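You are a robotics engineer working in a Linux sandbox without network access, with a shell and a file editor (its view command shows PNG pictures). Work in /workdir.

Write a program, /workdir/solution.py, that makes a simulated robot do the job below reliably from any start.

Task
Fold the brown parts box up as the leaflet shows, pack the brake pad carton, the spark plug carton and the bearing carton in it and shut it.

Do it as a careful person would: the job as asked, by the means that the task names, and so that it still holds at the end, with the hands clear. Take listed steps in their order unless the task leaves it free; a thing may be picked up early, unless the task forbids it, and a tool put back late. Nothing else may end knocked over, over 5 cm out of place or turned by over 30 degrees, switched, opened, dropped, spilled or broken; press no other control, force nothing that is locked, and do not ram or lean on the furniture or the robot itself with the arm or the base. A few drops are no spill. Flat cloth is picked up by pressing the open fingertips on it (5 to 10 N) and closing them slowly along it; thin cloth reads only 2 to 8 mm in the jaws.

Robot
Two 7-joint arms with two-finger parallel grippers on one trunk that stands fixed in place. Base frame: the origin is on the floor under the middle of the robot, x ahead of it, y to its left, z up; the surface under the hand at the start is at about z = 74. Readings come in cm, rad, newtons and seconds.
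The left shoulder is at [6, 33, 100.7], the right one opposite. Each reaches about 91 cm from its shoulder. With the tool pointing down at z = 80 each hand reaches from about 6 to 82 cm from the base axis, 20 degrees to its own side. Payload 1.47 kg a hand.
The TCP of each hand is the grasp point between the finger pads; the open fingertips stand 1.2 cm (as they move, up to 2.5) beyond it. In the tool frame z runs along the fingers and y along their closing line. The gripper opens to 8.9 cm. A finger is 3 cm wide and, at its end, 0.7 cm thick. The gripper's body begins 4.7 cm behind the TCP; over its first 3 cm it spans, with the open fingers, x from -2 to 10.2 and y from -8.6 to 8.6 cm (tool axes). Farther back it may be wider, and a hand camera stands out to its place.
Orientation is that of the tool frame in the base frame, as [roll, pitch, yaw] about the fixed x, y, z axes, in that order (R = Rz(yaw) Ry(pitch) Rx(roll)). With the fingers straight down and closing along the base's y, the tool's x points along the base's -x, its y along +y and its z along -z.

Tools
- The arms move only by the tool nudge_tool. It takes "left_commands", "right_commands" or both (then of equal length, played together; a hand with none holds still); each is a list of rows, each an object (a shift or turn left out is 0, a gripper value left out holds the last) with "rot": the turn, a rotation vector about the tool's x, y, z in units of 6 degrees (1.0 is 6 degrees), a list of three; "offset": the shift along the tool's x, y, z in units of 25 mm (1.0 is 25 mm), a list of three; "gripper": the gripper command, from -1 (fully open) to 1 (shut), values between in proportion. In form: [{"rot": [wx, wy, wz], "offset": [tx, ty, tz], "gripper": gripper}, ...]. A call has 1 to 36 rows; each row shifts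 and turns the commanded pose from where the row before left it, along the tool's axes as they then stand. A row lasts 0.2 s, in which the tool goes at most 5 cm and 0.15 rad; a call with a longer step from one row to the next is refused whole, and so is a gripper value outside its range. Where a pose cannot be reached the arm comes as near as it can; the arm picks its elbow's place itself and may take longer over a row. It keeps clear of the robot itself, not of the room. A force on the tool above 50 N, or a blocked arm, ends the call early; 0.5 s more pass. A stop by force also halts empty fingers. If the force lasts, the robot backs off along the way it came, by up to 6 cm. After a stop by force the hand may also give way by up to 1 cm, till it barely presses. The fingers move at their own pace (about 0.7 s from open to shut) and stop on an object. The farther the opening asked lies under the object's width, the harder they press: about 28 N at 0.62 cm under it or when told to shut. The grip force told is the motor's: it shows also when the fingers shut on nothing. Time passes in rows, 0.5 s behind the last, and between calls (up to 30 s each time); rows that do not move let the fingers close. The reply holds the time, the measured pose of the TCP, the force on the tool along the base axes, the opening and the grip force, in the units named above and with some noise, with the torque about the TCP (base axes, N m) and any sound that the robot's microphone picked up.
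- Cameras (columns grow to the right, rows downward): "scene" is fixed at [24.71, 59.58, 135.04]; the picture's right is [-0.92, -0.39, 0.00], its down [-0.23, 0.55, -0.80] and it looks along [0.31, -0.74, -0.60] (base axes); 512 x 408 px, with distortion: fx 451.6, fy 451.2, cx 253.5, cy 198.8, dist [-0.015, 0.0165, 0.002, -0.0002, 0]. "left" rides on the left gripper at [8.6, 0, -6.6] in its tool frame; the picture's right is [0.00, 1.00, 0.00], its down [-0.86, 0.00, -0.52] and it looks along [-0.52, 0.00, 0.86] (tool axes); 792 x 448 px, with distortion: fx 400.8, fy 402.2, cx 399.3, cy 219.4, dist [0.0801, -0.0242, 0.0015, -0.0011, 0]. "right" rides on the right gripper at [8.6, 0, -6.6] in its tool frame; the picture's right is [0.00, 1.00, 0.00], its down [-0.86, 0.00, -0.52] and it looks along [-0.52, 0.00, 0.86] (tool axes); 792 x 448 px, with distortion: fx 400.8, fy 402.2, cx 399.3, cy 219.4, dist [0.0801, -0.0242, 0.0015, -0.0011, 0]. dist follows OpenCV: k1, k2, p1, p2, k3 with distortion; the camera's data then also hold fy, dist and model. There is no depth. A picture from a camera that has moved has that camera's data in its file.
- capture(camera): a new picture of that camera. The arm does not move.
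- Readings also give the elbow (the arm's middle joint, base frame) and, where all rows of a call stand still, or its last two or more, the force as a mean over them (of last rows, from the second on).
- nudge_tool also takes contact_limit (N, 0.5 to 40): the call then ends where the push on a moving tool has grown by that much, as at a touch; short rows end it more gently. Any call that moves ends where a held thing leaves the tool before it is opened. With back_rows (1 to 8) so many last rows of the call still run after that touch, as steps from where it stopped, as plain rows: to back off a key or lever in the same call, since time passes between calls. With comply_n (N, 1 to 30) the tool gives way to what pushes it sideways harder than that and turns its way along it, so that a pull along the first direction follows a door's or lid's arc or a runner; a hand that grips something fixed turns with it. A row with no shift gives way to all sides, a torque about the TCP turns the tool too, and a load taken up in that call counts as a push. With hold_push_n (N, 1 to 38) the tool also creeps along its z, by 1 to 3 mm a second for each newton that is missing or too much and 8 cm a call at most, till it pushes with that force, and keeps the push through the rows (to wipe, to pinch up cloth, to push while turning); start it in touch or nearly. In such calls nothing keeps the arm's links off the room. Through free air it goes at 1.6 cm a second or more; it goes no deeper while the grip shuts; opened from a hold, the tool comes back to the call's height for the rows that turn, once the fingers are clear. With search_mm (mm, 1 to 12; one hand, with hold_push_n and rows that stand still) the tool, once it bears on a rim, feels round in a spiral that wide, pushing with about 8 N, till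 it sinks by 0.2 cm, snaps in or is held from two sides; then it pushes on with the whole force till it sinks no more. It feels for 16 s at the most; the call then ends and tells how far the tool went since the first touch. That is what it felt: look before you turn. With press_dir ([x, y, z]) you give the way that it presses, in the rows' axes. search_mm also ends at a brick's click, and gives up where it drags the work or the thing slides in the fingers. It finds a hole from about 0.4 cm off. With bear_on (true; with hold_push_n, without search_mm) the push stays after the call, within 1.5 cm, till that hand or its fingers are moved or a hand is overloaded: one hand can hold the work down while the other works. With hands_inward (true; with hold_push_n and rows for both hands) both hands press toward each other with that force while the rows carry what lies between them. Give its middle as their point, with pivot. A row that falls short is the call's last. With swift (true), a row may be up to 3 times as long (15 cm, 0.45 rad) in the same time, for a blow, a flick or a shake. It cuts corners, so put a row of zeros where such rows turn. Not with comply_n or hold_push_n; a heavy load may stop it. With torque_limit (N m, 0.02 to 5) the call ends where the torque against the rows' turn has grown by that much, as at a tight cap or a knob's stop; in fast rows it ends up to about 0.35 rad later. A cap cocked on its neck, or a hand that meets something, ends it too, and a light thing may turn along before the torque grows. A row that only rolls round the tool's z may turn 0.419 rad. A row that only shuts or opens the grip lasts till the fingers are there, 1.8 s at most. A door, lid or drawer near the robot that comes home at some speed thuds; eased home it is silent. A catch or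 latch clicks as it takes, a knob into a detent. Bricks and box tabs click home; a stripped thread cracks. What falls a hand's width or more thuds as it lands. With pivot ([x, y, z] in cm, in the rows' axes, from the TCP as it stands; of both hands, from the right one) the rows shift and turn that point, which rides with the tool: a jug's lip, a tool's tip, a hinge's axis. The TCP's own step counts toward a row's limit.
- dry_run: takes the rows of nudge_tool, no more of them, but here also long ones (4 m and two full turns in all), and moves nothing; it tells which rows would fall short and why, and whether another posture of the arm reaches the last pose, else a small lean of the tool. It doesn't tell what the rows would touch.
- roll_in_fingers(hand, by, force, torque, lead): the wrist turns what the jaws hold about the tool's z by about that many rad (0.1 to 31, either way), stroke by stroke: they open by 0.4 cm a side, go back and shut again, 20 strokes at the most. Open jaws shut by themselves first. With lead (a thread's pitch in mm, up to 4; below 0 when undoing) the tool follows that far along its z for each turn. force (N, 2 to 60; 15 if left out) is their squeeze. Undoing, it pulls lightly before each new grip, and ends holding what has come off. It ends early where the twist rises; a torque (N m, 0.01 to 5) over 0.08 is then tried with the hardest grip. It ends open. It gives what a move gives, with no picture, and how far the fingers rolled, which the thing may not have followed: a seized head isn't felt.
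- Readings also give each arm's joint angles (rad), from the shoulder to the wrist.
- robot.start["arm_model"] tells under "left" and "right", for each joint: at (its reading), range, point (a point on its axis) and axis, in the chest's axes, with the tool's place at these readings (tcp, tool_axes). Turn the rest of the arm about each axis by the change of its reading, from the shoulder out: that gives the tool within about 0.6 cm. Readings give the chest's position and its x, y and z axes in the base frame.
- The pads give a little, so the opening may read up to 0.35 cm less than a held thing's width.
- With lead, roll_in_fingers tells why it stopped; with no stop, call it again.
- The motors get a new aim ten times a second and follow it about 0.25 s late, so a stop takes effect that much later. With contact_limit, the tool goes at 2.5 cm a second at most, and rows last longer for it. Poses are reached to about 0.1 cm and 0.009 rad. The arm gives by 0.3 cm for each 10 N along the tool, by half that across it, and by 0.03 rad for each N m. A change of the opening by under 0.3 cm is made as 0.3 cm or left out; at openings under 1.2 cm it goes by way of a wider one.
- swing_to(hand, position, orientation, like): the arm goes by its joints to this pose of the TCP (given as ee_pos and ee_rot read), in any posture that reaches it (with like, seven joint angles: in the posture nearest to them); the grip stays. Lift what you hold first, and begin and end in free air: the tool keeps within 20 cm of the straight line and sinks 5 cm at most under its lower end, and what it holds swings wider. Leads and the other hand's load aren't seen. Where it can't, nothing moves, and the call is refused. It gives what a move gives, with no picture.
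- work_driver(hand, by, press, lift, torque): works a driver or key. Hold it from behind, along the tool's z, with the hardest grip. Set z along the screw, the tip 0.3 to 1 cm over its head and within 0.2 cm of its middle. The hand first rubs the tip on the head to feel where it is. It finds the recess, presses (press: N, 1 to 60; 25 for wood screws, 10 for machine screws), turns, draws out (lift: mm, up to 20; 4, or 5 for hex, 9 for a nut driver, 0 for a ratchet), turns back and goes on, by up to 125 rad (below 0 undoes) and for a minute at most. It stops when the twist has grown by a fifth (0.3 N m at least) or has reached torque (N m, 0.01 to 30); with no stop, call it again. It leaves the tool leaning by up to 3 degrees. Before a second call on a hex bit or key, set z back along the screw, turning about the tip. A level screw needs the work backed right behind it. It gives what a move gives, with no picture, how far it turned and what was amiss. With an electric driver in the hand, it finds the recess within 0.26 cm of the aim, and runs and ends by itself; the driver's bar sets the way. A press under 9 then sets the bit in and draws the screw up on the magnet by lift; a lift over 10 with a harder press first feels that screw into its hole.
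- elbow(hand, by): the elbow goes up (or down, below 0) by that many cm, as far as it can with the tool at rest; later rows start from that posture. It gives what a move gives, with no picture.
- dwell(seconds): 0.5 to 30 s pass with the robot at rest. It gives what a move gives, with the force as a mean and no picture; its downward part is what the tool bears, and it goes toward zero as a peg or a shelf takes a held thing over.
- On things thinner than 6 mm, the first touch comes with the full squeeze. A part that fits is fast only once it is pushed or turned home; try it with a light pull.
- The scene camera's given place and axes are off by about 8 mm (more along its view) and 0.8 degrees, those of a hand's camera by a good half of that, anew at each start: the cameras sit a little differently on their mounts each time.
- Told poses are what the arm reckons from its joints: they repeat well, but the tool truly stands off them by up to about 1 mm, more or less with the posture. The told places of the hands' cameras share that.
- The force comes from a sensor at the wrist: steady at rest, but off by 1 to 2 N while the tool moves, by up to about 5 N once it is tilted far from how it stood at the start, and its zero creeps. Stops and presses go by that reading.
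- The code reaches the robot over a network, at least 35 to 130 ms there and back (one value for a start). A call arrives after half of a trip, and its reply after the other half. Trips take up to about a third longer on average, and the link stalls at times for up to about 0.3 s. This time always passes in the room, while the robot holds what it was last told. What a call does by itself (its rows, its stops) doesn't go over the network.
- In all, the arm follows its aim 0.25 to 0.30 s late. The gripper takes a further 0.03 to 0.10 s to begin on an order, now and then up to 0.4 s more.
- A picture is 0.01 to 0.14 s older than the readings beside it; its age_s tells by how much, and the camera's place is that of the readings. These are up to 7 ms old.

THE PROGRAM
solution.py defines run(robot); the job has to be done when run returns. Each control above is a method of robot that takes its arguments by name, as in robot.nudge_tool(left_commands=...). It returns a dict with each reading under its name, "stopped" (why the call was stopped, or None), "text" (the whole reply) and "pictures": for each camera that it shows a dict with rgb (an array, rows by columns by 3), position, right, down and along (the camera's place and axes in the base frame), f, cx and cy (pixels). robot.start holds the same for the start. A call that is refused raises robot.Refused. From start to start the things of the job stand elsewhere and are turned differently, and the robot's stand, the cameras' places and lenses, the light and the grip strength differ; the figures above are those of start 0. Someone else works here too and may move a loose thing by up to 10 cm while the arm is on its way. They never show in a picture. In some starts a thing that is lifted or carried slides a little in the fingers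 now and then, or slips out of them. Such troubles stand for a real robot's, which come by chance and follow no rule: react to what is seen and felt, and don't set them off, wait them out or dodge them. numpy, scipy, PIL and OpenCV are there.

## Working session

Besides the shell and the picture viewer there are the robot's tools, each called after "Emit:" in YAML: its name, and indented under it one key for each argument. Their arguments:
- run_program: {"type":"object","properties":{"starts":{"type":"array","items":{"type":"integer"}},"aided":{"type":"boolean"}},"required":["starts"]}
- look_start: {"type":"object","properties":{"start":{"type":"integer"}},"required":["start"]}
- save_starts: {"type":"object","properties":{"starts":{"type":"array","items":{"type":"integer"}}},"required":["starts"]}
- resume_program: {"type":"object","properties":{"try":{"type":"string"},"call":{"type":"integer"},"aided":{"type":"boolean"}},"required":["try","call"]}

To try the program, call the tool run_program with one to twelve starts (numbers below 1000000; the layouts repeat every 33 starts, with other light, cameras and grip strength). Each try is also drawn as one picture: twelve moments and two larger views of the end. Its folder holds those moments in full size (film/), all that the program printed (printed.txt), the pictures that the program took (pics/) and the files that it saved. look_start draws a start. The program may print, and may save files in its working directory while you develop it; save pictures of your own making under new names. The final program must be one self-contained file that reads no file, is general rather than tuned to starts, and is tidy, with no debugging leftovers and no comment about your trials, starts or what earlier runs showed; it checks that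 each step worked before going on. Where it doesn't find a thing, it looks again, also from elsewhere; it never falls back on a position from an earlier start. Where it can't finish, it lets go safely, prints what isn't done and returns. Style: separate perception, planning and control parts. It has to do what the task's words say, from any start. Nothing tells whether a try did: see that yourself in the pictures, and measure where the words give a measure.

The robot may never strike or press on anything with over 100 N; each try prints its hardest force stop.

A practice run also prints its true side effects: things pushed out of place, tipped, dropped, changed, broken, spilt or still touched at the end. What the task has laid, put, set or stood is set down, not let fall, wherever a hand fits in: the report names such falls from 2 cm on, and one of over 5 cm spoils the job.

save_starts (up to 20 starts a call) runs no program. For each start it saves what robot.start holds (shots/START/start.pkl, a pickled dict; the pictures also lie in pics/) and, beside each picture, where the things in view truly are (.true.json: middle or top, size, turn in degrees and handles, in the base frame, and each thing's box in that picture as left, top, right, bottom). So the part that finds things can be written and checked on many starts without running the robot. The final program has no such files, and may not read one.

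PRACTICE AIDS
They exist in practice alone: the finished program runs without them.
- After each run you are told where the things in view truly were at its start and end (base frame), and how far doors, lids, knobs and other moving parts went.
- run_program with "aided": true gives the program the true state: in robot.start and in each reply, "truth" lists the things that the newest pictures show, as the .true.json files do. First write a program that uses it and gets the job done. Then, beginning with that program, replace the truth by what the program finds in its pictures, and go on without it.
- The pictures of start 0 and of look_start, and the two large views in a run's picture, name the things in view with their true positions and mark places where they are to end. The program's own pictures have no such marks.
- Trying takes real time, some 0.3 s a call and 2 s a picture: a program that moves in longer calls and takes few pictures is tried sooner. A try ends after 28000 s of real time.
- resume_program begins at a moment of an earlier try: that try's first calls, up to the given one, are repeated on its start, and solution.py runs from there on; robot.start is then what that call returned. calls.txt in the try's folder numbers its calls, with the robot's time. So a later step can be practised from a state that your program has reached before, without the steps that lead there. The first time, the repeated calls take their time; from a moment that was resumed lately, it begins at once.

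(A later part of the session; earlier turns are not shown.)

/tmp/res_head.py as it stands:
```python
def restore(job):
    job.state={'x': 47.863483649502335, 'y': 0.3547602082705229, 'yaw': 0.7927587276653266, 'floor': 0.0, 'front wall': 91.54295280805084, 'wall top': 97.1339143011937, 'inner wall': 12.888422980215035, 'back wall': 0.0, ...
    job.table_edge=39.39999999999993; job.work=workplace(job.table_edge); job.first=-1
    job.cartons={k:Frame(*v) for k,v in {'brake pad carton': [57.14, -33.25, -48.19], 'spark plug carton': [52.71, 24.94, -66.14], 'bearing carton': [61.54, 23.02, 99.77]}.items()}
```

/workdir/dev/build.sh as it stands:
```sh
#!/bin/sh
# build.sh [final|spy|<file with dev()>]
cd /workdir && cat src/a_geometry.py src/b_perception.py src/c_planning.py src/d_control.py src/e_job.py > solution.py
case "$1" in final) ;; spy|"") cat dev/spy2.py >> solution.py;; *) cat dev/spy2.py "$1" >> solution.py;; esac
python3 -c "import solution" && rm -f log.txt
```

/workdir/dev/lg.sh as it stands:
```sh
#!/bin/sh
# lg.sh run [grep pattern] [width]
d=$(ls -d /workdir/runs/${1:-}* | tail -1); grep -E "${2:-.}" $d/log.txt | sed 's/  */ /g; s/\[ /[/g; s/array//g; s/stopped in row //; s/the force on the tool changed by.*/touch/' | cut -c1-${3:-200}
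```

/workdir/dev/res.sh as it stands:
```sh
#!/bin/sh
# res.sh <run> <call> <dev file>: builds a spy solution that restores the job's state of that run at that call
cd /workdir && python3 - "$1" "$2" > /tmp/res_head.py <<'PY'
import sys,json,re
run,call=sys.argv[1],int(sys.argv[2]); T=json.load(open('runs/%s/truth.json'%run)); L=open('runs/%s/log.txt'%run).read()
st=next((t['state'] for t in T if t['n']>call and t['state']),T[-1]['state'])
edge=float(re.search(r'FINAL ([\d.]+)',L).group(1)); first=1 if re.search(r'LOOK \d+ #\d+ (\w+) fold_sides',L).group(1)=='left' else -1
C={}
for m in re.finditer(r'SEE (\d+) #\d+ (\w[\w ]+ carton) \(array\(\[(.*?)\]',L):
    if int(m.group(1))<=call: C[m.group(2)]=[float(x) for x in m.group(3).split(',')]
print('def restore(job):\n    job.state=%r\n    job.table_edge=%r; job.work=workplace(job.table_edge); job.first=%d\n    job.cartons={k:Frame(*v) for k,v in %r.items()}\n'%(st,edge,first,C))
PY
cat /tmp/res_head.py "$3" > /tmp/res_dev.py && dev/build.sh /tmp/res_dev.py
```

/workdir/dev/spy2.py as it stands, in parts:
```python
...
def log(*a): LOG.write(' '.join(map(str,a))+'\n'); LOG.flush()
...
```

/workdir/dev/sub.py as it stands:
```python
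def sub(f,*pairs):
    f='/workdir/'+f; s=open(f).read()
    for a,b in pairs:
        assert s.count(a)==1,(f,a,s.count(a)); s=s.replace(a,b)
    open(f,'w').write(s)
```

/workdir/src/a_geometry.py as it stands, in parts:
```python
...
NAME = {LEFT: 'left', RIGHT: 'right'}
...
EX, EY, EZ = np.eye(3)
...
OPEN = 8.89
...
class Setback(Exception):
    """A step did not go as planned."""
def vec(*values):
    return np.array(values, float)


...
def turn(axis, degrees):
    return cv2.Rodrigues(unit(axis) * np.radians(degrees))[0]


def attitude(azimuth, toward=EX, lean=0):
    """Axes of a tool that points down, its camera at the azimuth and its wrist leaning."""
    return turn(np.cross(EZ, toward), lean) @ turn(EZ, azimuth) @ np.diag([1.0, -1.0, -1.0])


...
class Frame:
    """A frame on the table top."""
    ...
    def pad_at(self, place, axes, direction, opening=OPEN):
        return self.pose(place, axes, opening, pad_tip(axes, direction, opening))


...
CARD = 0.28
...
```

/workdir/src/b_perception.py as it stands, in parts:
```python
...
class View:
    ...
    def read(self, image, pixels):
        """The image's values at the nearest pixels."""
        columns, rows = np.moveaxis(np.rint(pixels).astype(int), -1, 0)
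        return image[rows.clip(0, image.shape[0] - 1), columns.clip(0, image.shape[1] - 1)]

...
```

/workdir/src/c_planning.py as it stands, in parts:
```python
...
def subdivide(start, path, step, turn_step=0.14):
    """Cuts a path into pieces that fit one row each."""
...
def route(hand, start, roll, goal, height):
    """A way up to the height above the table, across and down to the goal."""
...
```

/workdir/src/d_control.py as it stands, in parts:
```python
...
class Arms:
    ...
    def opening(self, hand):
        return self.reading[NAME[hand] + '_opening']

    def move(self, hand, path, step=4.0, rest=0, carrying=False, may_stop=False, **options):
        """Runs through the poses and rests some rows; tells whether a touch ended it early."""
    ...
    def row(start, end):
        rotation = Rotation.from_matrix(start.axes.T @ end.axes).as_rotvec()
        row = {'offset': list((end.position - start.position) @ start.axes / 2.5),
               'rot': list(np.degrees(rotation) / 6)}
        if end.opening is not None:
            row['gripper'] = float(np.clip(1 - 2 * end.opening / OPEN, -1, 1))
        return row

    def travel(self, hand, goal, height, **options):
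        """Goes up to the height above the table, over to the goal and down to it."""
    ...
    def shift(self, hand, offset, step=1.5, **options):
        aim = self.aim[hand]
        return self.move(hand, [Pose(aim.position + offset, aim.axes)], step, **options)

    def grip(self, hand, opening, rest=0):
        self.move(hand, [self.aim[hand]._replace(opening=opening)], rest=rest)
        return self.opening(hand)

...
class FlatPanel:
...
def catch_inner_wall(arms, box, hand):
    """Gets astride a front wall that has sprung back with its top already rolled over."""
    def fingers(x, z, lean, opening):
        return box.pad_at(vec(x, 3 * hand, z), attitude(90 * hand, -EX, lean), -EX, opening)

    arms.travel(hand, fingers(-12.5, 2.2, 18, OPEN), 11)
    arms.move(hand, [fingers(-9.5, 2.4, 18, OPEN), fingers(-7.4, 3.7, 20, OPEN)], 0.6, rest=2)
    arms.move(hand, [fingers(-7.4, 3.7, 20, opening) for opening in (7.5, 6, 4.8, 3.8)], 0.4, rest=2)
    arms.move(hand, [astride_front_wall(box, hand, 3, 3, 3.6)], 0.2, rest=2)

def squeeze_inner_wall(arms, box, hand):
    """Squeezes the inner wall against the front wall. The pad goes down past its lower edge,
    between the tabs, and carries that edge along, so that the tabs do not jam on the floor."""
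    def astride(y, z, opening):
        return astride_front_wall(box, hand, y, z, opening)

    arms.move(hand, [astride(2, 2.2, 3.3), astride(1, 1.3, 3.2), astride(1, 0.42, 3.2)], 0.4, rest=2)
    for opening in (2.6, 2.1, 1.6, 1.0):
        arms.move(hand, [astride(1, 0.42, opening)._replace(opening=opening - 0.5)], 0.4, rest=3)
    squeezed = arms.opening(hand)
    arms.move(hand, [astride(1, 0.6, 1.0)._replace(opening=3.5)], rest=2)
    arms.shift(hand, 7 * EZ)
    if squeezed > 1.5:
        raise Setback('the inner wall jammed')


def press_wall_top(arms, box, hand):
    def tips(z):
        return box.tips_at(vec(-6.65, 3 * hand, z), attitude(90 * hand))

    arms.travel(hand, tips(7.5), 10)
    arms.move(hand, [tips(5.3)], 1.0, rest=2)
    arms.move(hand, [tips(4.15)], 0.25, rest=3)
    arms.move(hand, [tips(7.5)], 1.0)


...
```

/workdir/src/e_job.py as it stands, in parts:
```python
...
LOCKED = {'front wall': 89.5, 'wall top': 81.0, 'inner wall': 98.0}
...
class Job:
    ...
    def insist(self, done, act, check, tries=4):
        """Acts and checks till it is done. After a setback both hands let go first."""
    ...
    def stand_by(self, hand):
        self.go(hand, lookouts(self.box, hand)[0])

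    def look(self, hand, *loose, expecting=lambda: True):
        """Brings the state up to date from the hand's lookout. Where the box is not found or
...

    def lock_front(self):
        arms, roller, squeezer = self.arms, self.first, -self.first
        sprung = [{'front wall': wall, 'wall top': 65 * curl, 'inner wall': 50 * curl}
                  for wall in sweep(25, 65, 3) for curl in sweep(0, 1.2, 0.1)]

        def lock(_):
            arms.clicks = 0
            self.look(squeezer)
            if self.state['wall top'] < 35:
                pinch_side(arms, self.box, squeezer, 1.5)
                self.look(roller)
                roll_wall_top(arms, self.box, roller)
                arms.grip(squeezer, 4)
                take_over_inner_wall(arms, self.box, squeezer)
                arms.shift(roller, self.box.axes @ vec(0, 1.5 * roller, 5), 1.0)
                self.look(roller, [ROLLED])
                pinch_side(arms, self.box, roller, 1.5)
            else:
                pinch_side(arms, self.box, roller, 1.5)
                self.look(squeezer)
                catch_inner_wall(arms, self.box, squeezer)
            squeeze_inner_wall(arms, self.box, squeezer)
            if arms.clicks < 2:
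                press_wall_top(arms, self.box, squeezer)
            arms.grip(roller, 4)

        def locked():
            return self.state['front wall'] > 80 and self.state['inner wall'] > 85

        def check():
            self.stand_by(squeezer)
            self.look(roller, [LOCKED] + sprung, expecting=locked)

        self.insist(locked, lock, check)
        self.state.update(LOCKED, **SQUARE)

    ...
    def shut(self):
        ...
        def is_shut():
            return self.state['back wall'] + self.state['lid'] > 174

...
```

```bash
cd /workdir && python3 - <<'EOF'
exec(open('dev/sub.py').read())
sub('src/d_control.py',
("""    for opening in (2.6, 2.1, 1.6, 1.0):
        arms.move(hand, [astride(1, 0.42, opening)._replace(opening=opening - 0.5)], 0.4, rest=3)
    squeezed = arms.opening(hand)
    arms.move(hand, [astride(1, 0.6, 1.0)._replace(opening=3.5)], rest=2)
    arms.shift(hand, 7 * EZ)
    if squeezed > 1.5:
        raise Setback('the inner wall jammed')
""","""    for opening in (2.6, 2.1, 1.6):
        arms.move(hand, [astride(1, 0.42, opening)._replace(opening=opening - 0.5)], 0.4, rest=3)
    for tug in (0.0, 0.4, 0.8, 1.2):
        arms.move(hand, [astride(1, 0.42, 1.0 - tug)._replace(opening=0)], 0.4, rest=5)
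        if arms.opening(hand) < 3 * CARD + 0.17:
            break
    arms.move(hand, [astride(1, 0.6, 1.0)._replace(opening=3.5)], rest=2)
    arms.shift(hand, 7 * EZ)
"""),
("""    between the tabs, and carries that edge along, so that the tabs do not jam on the floor.\"\"\"""",
"""    between the tabs, and carries that edge along, so that the tabs do not jam on the floor.
    Where the fingers are too weak for the last bit, the arm tugs too.\"\"\""""),
("""        return box.pad_at(vec(x, 3 * hand, z), attitude(90 * hand, -EX, lean), -EX, opening)

    arms.travel(hand, fingers(-12.5, 2.2, 18, OPEN), 11)
    arms.move(hand, [fingers(-9.5, 2.4, 18, OPEN), fingers(-7.4, 3.7, 20, OPEN)], 0.6, rest=2)
    arms.move(hand, [fingers(-7.4, 3.7, 20, opening) for opening in (7.5, 6, 4.8, 3.8)], 0.4, rest=2)
""","""        axes = turn(EX, 10 * hand) @ attitude(90 * hand, -EX, 19)
        return box.pad_at(vec(x, hand, z), axes, -EX, opening)

    arms.travel(hand, fingers(-11.8, 2.2), 11)
    arms.move(hand, [fingers(-9.5, 2.4), fingers(-7.4, 3.7)], 0.6, rest=2)
    arms.move(hand, [fingers(-7.4, 3.7, opening) for opening in (7.5, 6, 4.8, 3.8)], 0.4, rest=2)
"""),
("def fingers(x, z, lean, opening):","def fingers(x, z, opening=OPEN):"),
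("""def press_wall_top(arms, box, hand):
""","""def press_wall_top(arms, box, hand):
    \"\"\"Pushes the inner wall's tabs down into their slots.\"\"\"
"""),
)
sub('src/e_job.py',
("""                catch_inner_wall(arms, self.box, squeezer)
            squeeze_inner_wall(arms, self.box, squeezer)
            if arms.clicks < 2:
                press_wall_top(arms, self.box, squeezer)
            arms.grip(roller, 4)

        def locked():
            return self.state['front wall'] > 80 and self.state['inner wall'] > 85

        def check():
            self.stand_by(squeezer)
            self.look(roller, [LOCKED] + sprung, expecting=locked)

        self.insist(locked, lock, check)
""","""                (take_over_inner_wall if upright() else catch_inner_wall)(arms, self.box, squeezer)
            squeeze_inner_wall(arms, self.box, squeezer)
            press_wall_top(arms, self.box, squeezer)
            arms.grip(roller, 4)

        def upright():
            return self.state['front wall'] > 80 and self.state['inner wall'] > 85

        def check():
            self.stand_by(squeezer)
            self.look(roller, [LOCKED] + sprung, expecting=upright)

        self.insist(lambda: upright() and arms.clicks > 0, lock, check, tries=5)
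"""),
("""    def lock_front(self):
""","""    def lock_front(self):
        \"\"\"A wall whose tabs stand on the floor looks like a locked one, so they must be heard too.\"\"\"
"""),
("self.state['back wall'] + self.state['lid'] > 174","self.state['back wall'] + self.state['lid'] > 177"),
)
EOF
cat > /tmp/d.py <<'EOF'
def dev(job,S):
    restore(job); arms=job.arms; hand=-job.first
    def dry():
        for dx in (0,-2.5):
            box=Frame(job.box.x+dx,job.box.y,job.box.yaw)
            g=box.pad_at(vec(-11.8,hand,2.2),turn(EX,10*hand)@attitude(90*hand,-EX,19),-EX,OPEN)
            todo=subdivide(arms.aim[hand],route(hand,arms.aim[hand],np.degrees(arms.reading[NAME[hand]+'_joint angles'][-1]),g,11),4.)
            log('DRY',dx,S.r.dry_run(**{NAME[hand]+'_commands':[arms.row(a,b) for a,b in zip([arms.aim[hand]]+todo,todo)]})['text'][:300].replace('\n',' '))
    return [('dry',dry),('lock',job.lock_front)]
EOF
dev/res.sh 040_start34 122 /tmp/d.py
```

```text
(no output)
```

Emit:
resume_program:
  try: "040_start34"
  call: 122
  aided: true

```text
start 34: the program ran to its end; ended at 491 s after 88 calls; force stops 0; side effects: none; picture: runs/042_start34/film.png
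truly, at the start (base frame, cm): brown parts box middle [48.6, 14.8, 74.1], turned -102.0 degrees; brake pad carton middle [49.0, -22.0, 75.3], turned -78.0 degrees; brown parts box inside top [48.8, 14.8, 74.3], turned -102.0 degrees; spark plug carton middle [43.0, 37.4, 75.2], turned 152.0 degrees; bearing carton middle [53.6, 34.8, 75.0], turned -93.0 degrees; brown parts box right side middle [46.2, 3.8, 74.1], turned to 0.0 degrees (shut 90.0, open 0.0); brown parts box right back ear middle [55.2, 1.8, 74.1], turned to 0.0 degrees (shut 90.0, open 0.0); brown parts box right front ear middle [36.9, 5.8, 74.1], turned to -0.0 degrees (shut 90.0, open 0.0); brown parts box left front ear middle [41.8, 27.9, 74.1], turned to -0.0 degrees (shut 90.0, open 0.0); brown parts box right lid wing middle [64.4, 0.8, 74.1], turned to 0.0 degrees (shut 90.0, open 0.0); brown parts box back wall middle [57.7, 12.8, 74.1], turned to -0.0 degrees (shut 90.0, open 0.0); brown parts box left side middle [51.1, 25.9, 74.1], turned to 0.0 degrees (shut 90.0, open 0.0); brown parts box front wall middle [39.5, 16.8, 74.1], turned to -0.0 degrees (shut 90.0, open 0.0); brown parts box wall top middle [37.1, 17.3, 74.1], turned to -0.0 degrees (shut 90.0, open 0.0); brown parts box inner wall middle [34.7, 17.9, 74.1], turned to 0.0 degrees (shut 90.0, open 0.0); brown parts box lid middle [66.3, 10.9, 74.1], turned to 0.0 degrees (shut 90.0, open 0.0)
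truly, at the end (base frame, cm): brown parts box middle [40.6, 0.3, 74.2], turned -90.0 degrees; brake pad carton middle [48.5, -25.1, 75.3], turned -78.0 degrees; brown parts box inside top [40.8, 0.3, 74.3], turned -90.0 degrees; spark plug carton middle [43.0, 37.4, 75.2], turned 152.0 degrees; bearing carton middle [53.6, 34.8, 75.0], turned -93.0 degrees; brown parts box left side middle [40.6, 9.5, 76.3], turned to 88.7 degrees (shut 90.0, open 0.0); brown parts box right side middle [40.5, -8.9, 76.3], turned to 89.8 degrees (shut 90.0, open 0.0); brown parts box left back ear middle [47.3, 7.0, 76.3], turned to 92.5 degrees (shut 90.0, open 0.0); brown parts box right back ear middle [47.3, -6.5, 76.3], turned to 92.8 degrees (shut 90.0, open 0.0); brown parts box left front ear middle [33.8, 6.8, 76.4], turned to 89.5 degrees (shut 90.0, open 0.0); brown parts box right front ear middle [33.7, -6.1, 76.3], turned to 89.5 degrees (shut 90.0, open 0.0); brown parts box wall top middle [33.7, 0.3, 78.5], turned to 80.8 degrees (shut 90.0, open 0.0); brown parts box inner wall middle [34.1, 0.3, 76.4], turned to 98.1 degrees (shut 90.0, open 0.0); brown parts box left lid wing middle [59.1, 10.5, 74.2], turned to 0.5 degrees (shut 90.0, open 0.0); brown parts box right lid wing middle [58.9, -10.2, 74.2], turned to 1.4 degrees (shut 90.0, open 0.0); brown parts box back wall middle [49.9, 0.2, 74.2], turned to -0.0 degrees (shut 90.0, open 0.0)
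truly, parts that move: brown parts box right side turns from 90 (shut) to 0 (open) degrees: 0 at the start, 0 to 154.1 on the way, 89.8 at the end; brown parts box right back ear turns from 90 (shut) to 0 (open) degrees: 0 at the start, -53.4 to 172.1 on the way, 92.8 at the end; brown parts box right front ear turns from 90 (shut) to 0 (open) degrees: -0 at the start, -53.4 to 148.3 on the way, 89.5 at the end; brown parts box left front ear turns from 90 (shut) to 0 (open) degrees: -0 at the start, -69.2 to 150.2 on the way, 89.5 at the end; brown parts box right lid wing turns from 90 (shut) to 0 (open) degrees: 0 at the start, 0 to 1.4 on the way, 1.4 at the end; brown parts box back wall turns from 90 (shut) to 0 (open) degrees: -0 at the start, -0.9 to 5.9 on the way, -0 at the end; brown parts box left side turns from 90 (shut) to 0 (open) degrees: 0 at the start, 0 to 158.6 on the way, 88.7 at the end; brown parts box front wall turns from 90 (shut) to 0 (open) degrees: -0 at the start, -0 to 90.6 on the way, 89.4 at the end
```

```bash
cd /workdir && dev/lg.sh 042 . 300 | sed 's/<lock<lock_front//' | cut -c1-250
```

```text
== dry 0
DRY 0 every row is in reach
DRY -2.5 every row is in reach
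== lock 1
LOOK 1 #0 left lock_front [40.71 0.02 -0.02] err [0.01 -0.03 -0.23] sup 0.69 {}
 2 334.5 r travel<pinch_side<lock [1.52 -9.2 3.94] F [-0. 0.2 0.1] op 4.99 0.1 q [-91 -23 126 135 32 36 10] 
 3 335.9 r grip<pinch_side<lock [1.52 -9.2 3.94] F [0.2 0.2 0.1] op 0.29 19.1 q [-91 -23 126 135 32 36 10] 
LOOK 4 #1 left lock_front [40.75 -0.02 -0.45] err [-0. 0.01 -0.28] sup 0.71 {}
 5 338.6 l travel<catch_inner_wall<lock [-7.89 0.57 4.72] F [-0.2 0.3 0.4] op 8.83 0.1 q [-83 -13 140 141 -27 30 170] 
 6 340.6 l catch_inner_wall [-5.13 0.51 5.32] F [-1.3 0.2 -0.3] op 8.88 0.9 q [-82 -16 136 138 -22 29 163] ['left hand out of reach, approached as far as the arm can: row 7 (row 7: the arm would meet']
 7 343.6 l catch_inner_wall [-7.77 0.42 5.7 ] F [2.7 -1.3 0.2] op 4.63 15.9 q [-77 -12 134 140 -25 31 168] 
 8 347.6 l catch_inner_wall [-7.01 2.05 5.18] F [0.1 -12.1 7.3] op 4.32 12.5 q [-94 -10 143 141 12 31 128] 
 9 351.4 l squeeze_inner_wall [-7.41 0.75 2.24] F [-2.9 -1.1 5.9] op 4.12 15.9 q [-98 -16 149 139 18 28 126] 
 10 352.8 l squeeze_inner_wall [-7.6 0.79 2.27] F [-1.7 -0.5 5.5] op 4.08 14.9 q [-97 -16 149 139 18 28 126] 
 11 354.1 l squeeze_inner_wall [-7.8 0.8 2.35] F [-1. -0.6 5.9] op 3.96 13.6 q [-97 -16 148 139 17 28 127] 
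 12 355.6 l squeeze_inner_wall [-7.89 0.81 2.33] F [2.4 -1.3 4.9] op 3.96 13.5 q [-96 -16 148 140 17 28 127] 
 13 357.4 l squeeze_inner_wall [-8.04 0.81 2.34] F [4.9 -2.2 4.4] op 4.0 13.8 q [-96 -16 148 140 17 28 128] 
 14 359.2 l squeeze_inner_wall [-8.15 0.78 2.33] F [6.3 -1.9 3.9] op 4.0 12.9 q [-96 -16 148 140 17 27 128] 
 15 361.0 l squeeze_inner_wall [-8.31 0.74 2.35] F [7.9 -2.1 3.6] op 3.96 12.9 q [-95 -15 148 140 17 27 128] 
 16 362.8 l squeeze_inner_wall [-8.4 0.74 2.34] F [9. -1.2 4.8] op 4.0 13.6 q [-95 -15 148 140 17 27 129] 
 17 364.0 l squeeze_inner_wall [-8.21 0.73 2.49] F [1.7 -1.5 4.2] op 3.79 4.7 q [-95 -15 148 140 17 28 127] 
 18 364.9 l shift<squeeze_inner_wall<lock [-8.43 0.99 5.8 ] F [-0.3 0.6 0.6] op 3.4 0.1 q [-91 -9 142 140 10 33 133] ['3 (left hand): the held thing left the tool; the commanded pose is now the ']
 19 366.3 l shift<squeeze_inner_wall<lock [-6.95 1.06 10.11] F [-0.6 0.2 -0.1] op 3.4 0.0 q [-89 -3 138 137 3 41 136] 
 20 367.7 l travel<press_wall_top<lock [-6.61 2.99 9.92] F [-0.4 0.4 0.3] op 0.0 17.3 q [-89 -1 136 140 1 40 136] 
 21 369.3 l press_wall_top [-6.63 3. 7.82] F [0.5 0.6 3.8] op 0.0 17.3 q [-89 -5 136 140 6 36 132] 
 22 371.5 l press_wall_top [-6.53 2.96 7.01] F [0.8 3.4 11.7] op 0.0 17.6 q [-89 -7 136 140 8 35 131] 
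 23 372.9 l press_wall_top [-6.71 3.02 9.91] F [-0.4 -0.1 0. ] op 0.0 16.9 q [-87 -1 134 140 1 40 136] 
 24 374.1 r grip [1.59 -9.16 3.99] F [0.2 0. 0.1] op 4.0 0.1 q [-91 -23 126 135 32 36 10] 
 25 376.6 l travel<stand_by<check [3.92 14.04 21.99] F [-0.5 0.2 0.2] op 8.88 0.1 q [-98 11 127 125 -10 62 124] 
 26 380.8 r travel<look<check [3.92 -14.06 22.06] F [0.4 0.2 -0.1] op 8.88 0.0 q [-94 14 123 126 -13 62 127] 
LOOK 27 #2 right lock_front [40.73 0.04 -0.32] err [0.21 0.07 -0.15] sup 0.71 {front wall: (38, 51), wall top: (65, 57), inner wall: (49, 52)}
 28 382.9 r travel<look<check [-1.03 -17.1 26.96] F [0.2 -0.2 -0.2] op 8.88 0.0 q [-101 30 136 129 -21 74 135] 
LOOK 29 #3 right lock_front [40.73 0.04 -0.34] err [-0.03 0.07 -0.16] sup 0.71 {front wall: (38, 41), wall top: (68, 57), inner wall: (50, 52)}
 30 385.8 r travel<look<check [8.01 -13.04 28.07] F [0.3 -0.2 0. ] op 8.88 0.0 q [-92 3 118 109 -3 72 118] 
LOOK 31 #4 right lock_front [40.71 0.03 -0.27] err [-0.04 0.04 -0.17] sup 0.72 {front wall: (39, 41), wall top: (65, 57), inner wall: (48, 52)}
LOOK 32 #5 left lock_front [40.76 -0.01 -0.26] err [0.01 0. -0.16] sup 0.73 {}
 33 391.9 r travel<pinch_side<lock [1.55 -9.22 3.87] F [0. 0. -0.1] op 4.99 0.1 q [-97 -20 131 136 27 34 14] 
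 34 393.3 r grip<pinch_side<lock [1.55 -9.23 3.87] F [0.2 0. 0. ] op 0.29 19.1 q [-97 -20 131 136 27 34 14] 
LOOK 35 #6 left lock_front [40.8 -0.07 -0.56] err [0. -0.01 -0.11] sup 0.73 {}
 36 396.1 l travel<catch_inner_wall<lock [-8.06 0.6 4.82] F [-0.3 0.1 0.2] op 8.88 0.1 q [-82 -13 140 141 -26 30 169] 
 37 398.3 l catch_inner_wall [-4.3 0.52 5.84] F [-2.4 0.2 -0.3] op 8.88 0.3 q [-82 -16 136 137 -21 30 161] ['left hand out of reach, approached as far as the arm can: row 8 (row 8: the arm would meet']
 38 401.3 l catch_inner_wall [-7.06 0.47 6.12] F [1.8 -0.8 0.6] op 4.6 15.8 q [-77 -12 134 139 -24 32 167] 
 39 405.3 l catch_inner_wall [-6.22 2.02 5.54] F [1. -12.5 4.9] op 4.37 13.1 q [-95 -10 143 139 12 32 127] 
 40 408.5 l squeeze_inner_wall [-6.14 0.73 3.31] F [3. 2.1 15. ] op 4.2 17.3 q [-98 -16 148 137 16 29 126] 
 41 409.9 l squeeze_inner_wall [-6.27 0.68 3.18] F [5.9 -0.5 11.5] op 4.2 17.3 q [-98 -16 148 138 17 29 126] 
 42 411.3 l squeeze_inner_wall [-6.45 0.68 3.09] F [7.4 -0.8 8.9] op 4.2 16.1 q [-97 -16 148 138 17 29 126] 
 43 412.7 l squeeze_inner_wall [-6.63 0.68 3.07] F [9.6 -1.2 8. ] op 4.15 19.9 q [-97 -16 147 138 17 29 127] 
 44 414.5 l squeeze_inner_wall [-6.87 0.69 3.01] F [12.2 -2.2 4.4] op 4.12 19.2 q [-96 -16 147 138 17 29 127] 
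 45 416.3 l squeeze_inner_wall [-6.95 0.7 3.02] F [13.1 -2.9 4.6] op 4.12 19.2 q [-96 -16 147 138 17 29 128] 
 46 418.1 l squeeze_inner_wall [-7. 0.7 3. ] F [14.5 -2.2 6. ] op 4.12 19.2 q [-96 -16 147 138 17 29 128] 
 47 419.9 l squeeze_inner_wall [-7.17 0.69 2.99] F [16. -3.8 4. ] op 4.12 18.7 q [-96 -16 147 139 17 28 128] 
 48 421.1 l squeeze_inner_wall [-7.13 0.74 3.03] F [8.4 -3.3 3.2] op 4.15 12.0 q [-96 -15 147 139 17 29 127] 
 49 423.4 l shift<squeeze_inner_wall<lock [-7.68 0.93 9.65] F [-0.3 0.5 0.2] op 3.48 0.0 q [-89 -3 139 138 3 39 137] ['5 (left hand): the held thing left the tool; the commanded pose is now the ']
 50 424.2 l shift<squeeze_inner_wall<lock [-6.96 1.03 10.08] F [-0.2 0.3 0.3] op 3.48 0.0 q [-89 -4 138 136 4 41 135] 
 51 425.6 l travel<press_wall_top<lock [-6.78 2.83 10.07] F [-2.5 -3.2 2.7] op 0.79 22.2 q [-89 -1 136 139 2 40 134] 
 52 427.2 l press_wall_top [-6.48 3.14 7.74] F [0.7 -0.9 3.5] op 0.0 16.1 q [-89 -5 136 140 5 36 133] 
 53 429.4 l press_wall_top [-6.13 2.98 7.18] F [1.3 -0.5 14.8] op 0.0 16.0 q [-89 -7 136 140 7 35 131] 
 54 430.6 l press_wall_top [-6.55 3.23 9.41] F [-0.2 0.1 0.3] op 0.0 18.0 q [-87 -2 133 140 1 39 136] ['4 (left hand): the held thing left the tool; the commanded pose is now the ']
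 55 431.4 l press_wall_top [-6.63 2.99 9.9 ] F [-0.2 0.4 0.1] op 0.0 17.7 q [-87 -1 133 139 1 40 135] 
 56 432.6 r grip [1.72 -8.88 4.21] F [0.1 0.3 -0.3] op 4.0 0.0 q [-96 -19 131 136 27 33 14] 
 57 435.0 l travel<stand_by<check [4.02 14.01 21.97] F [-0.3 0.3 0.2] op 8.88 0.0 q [-92 12 122 125 -11 62 125] 
 58 439.2 r travel<look<check [4.03 -13.89 22.32] F [0.2 0.3 -0.2] op 8.88 0.0 q [-101 12 130 126 -10 61 125] 
LOOK 59 #7 right lock_front [40.49 0.33 -0.45] err [-0.07 0.08 -0.13] sup 0.73 {front wall: (38, 41), wall top: (66, 53), inner wall: (52, 60)}
 60 441.4 r travel<look<check [-0.77 -17.39 27.06] F [0.1 0. -0.3] op 8.88 0.0 q [-107 28 140 129 -18 73 133] 
LOOK 61 #8 right lock_front [40.47 0.33 -0.48] err [-0.06 0.08 -0.16] sup 0.72 {front wall: (38, 42), wall top: (68, 53), inner wall: (52, 60)}
 62 444.6 r travel<look<check [8.35 -13.36 27.96] F [0.2 0.3 -0.2] op 8.88 0.0 q [-98 2 123 110 -2 72 117] 
LOOK 63 #9 right lock_front [40.5 0.33 -0.47] err [-0.04 0.08 -0.16] sup 0.73 {front wall: (38, 42), wall top: (66, 53), inner wall: (52, 60)}
LOOK 64 #10 left lock_front [40.56 0.25 -0.31] err [0.03 -0. -0.01] sup 0.75 {wall top: (66, 53)}
 65 450.6 r travel<pinch_side<lock [1.41 -9.16 3.96] F [0.1 0.5 -0.4] op 4.99 0.1 q [-100 -18 135 136 24 34 17] 
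 66 452.0 r grip<pinch_side<lock [1.41 -9.17 3.97] F [0.4 0.5 -0.4] op 0.29 19.0 q [-100 -18 135 136 24 34 17] 
LOOK 67 #11 left lock_front [40.62 0.25 -0.61] err [0.03 -0.01 0.03] sup 0.73 {wall top: (66, 53)}
 68 454.8 l travel<catch_inner_wall<lock [-7.97 0.56 4.67] F [-0.1 0.2 0.3] op 8.88 0.1 q [-82 -12 140 141 -28 30 171] 
 69 457.6 l catch_inner_wall [-3.64 0.52 6.31] F [-3. -0.3 -0.7] op 8.88 0.1 q [-84 -15 136 137 -22 31 160] 
 70 460.6 l catch_inner_wall [-6.38 0.54 6.64] F [-1.6 -0.3 -0.2] op 3.79 0.5 q [-79 -11 134 140 -25 32 165] 
 71 464.6 l catch_inner_wall [-5.63 2.97 5.54] F [-1.3 -0.7 0.1] op 3.55 0.7 q [-95 -10 142 140 12 33 126] 
 72 467.8 l squeeze_inner_wall [-5.79 0.95 3.04] F [-0.6 -0.3 0.8] op 3.29 1.0 q [-98 -16 147 137 17 30 124] 
 73 469.2 l squeeze_inner_wall [-6.14 0.97 2.99] F [-2.3 0.2 0.2] op 2.21 2.3 q [-98 -16 147 138 17 30 125] 
 74 470.6 l squeeze_inner_wall [-6.37 0.98 2.98] F [-2. 0.4 0.3] op 1.73 2.5 q [-97 -16 147 138 17 30 125] 
 75 472.0 l squeeze_inner_wall [-6.62 0.93 3. ] F [0.3 -0.5 0.2] op 1.44 8.3 q [-97 -16 147 138 17 30 125] 
 76 473.8 l squeeze_inner_wall [-6.89 1. 3.01] F [1.6 -1.6 0.1] op 0.92 22.2 q [-96 -15 147 139 17 30 126] 
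 77 475.0 l squeeze_inner_wall [-6.91 1.01 3.21] F [-0.4 0.1 0.1] op 3.52 0.0 q [-96 -15 147 139 16 30 126] 
 78 476.6 l shift<squeeze_inner_wall<lock [-6.87 1.01 10.2 ] F [-0.4 0.1 0.2] op 3.52 0.0 q [-90 -3 139 137 3 41 136] 
 79 478.0 l travel<press_wall_top<lock [-6.68 2.99 10.03] F [-0.4 0.5 0.3] op 0.0 16.5 q [-90 0 137 140 0 40 136] 
 80 479.6 l press_wall_top [-6.62 3.04 7.73] F [-0.3 0.1 0.4] op 0.0 16.4 q [-89 -4 136 141 5 36 132] 
 81 481.9 l press_wall_top [-6.5 2.99 7.09] F [-2.1 4.5 12.3] op 0.0 15.8 q [-95 -6 142 141 6 35 132] ['heard: click, click']
 82 483.2 l press_wall_top [-6.59 3.02 9.97] F [-0.3 0.1 0. ] op 0.0 16.4 q [-93 0 140 140 0 40 136] 
 83 484.4 r grip [1.41 -9.17 3.97] F [0.4 0.4 -0.6] op 4.0 0.0 q [-102 -18 137 136 22 34 18] 
 84 486.9 l travel<stand_by<check [4. 14.03 22.07] F [-0.3 -0. 0.2] op 8.88 0.1 q [-103 10 131 125 -9 62 123] 
 85 491.1 r travel<look<check [3.93 -14.06 22.03] F [0.4 0.5 -0.3] op 8.83 0.1 q [-105 11 133 126 -9 61 124] 
LOOK 86 #12 right lock_front [40.51 0.31 -0.58] err [-1.4 0.06 -0.22] sup 0.54 {front wall: (91, 42), wall top: (81, 81), inner wall: (97, 98), Lfront ear: (77, 90), Rfront ear: (77, 90)}
FINAL 29.499999999999957 {x: np.float64(41.9), y: np.float64(0.2), yaw: np.float64(-0.4), floor: 0.0, front wall: 42.0, wall top: 80.8, inner wall: 98.1, back wall: -0.0, lid: 0.3, flap: 0.0, Lside: 88.7, Lfront ear: 89.5, Lback ear: 92.5, Lwing: 0.5
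```

```bash
cd /workdir; ls; wc -l src/*.py; cat dev/build.sh; cat dev/res.sh; ls dev; ls runs 2>/dev/null | tail
```

```text
dev
pics
runs
shots
solution.py
src
start0
  214 src/a_geometry.py
  357 src/b_perception.py
  162 src/c_planning.py
  495 src/d_control.py
  434 src/e_job.py
 1662 total
#!/bin/sh
# build.sh [final|spy|<file with dev()>]
cd /workdir && cat src/a_geometry.py src/b_perception.py src/c_planning.py src/d_control.py src/e_job.py > solution.py
case "$1" in final) ;; spy|"") cat dev/spy2.py >> solution.py;; *) cat dev/spy2.py "$1" >> solution.py;; esac
python3 -c "import solution" && rm -f log.txt
#!/bin/sh
# res.sh <run> <call> <dev file>: builds a spy solution that restores the job's state of that run at that call
cd /workdir && python3 - "$1" "$2" > /tmp/res_head.py <<'PY'
import sys,json,re
run,call=sys.argv[1],int(sys.argv[2]); T=json.load(open('runs/%s/truth.json'%run)); L=open('runs/%s/log.txt'%run).read()
st=next((t['state'] for t in T if t['n']>call and t['state']),T[-1]['state'])
edge=float(re.search(r'FINAL ([\d.]+)',L).group(1)); first=1 if re.search(r'LOOK \d+ #\d+ (\w+) fold_sides',L).group(1)=='left' else -1
C={}
for m in re.finditer(r'SEE (\d+) #\d+ (\w[\w ]+ carton) \(array\(\[(.*?)\]',L):
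    if int(m.group(1))<=call: C[m.group(2)]=[float(x) for x in m.group(3).split(',')]
print('def restore(job):\n    job.state=%r\n    job.table_edge=%r; job.work=workplace(job.table_edge); job.first=%d\n    job.cartons={k:Frame(*v) for k,v in %r.items()}\n'%(st,edge,first,C))
PY
cat /tmp/res_head.py "$3" > /tmp/res_dev.py && dev/build.sh /tmp/res_dev.py
build.sh
buildA.sh
data.py
e.py
exp.sh
ik.py
lg.sh
lib0.py
lib1.py
mock.py
mont.py
mounts
phaseA.py
res.sh
scans.py
spy.py
spy2.py
sub.py
sum.py
vis.py
040_start33
040_start34
040_start35
040_start36
040_start37
040_start40
040_start41
040_start43
041_start43
042_start34
```

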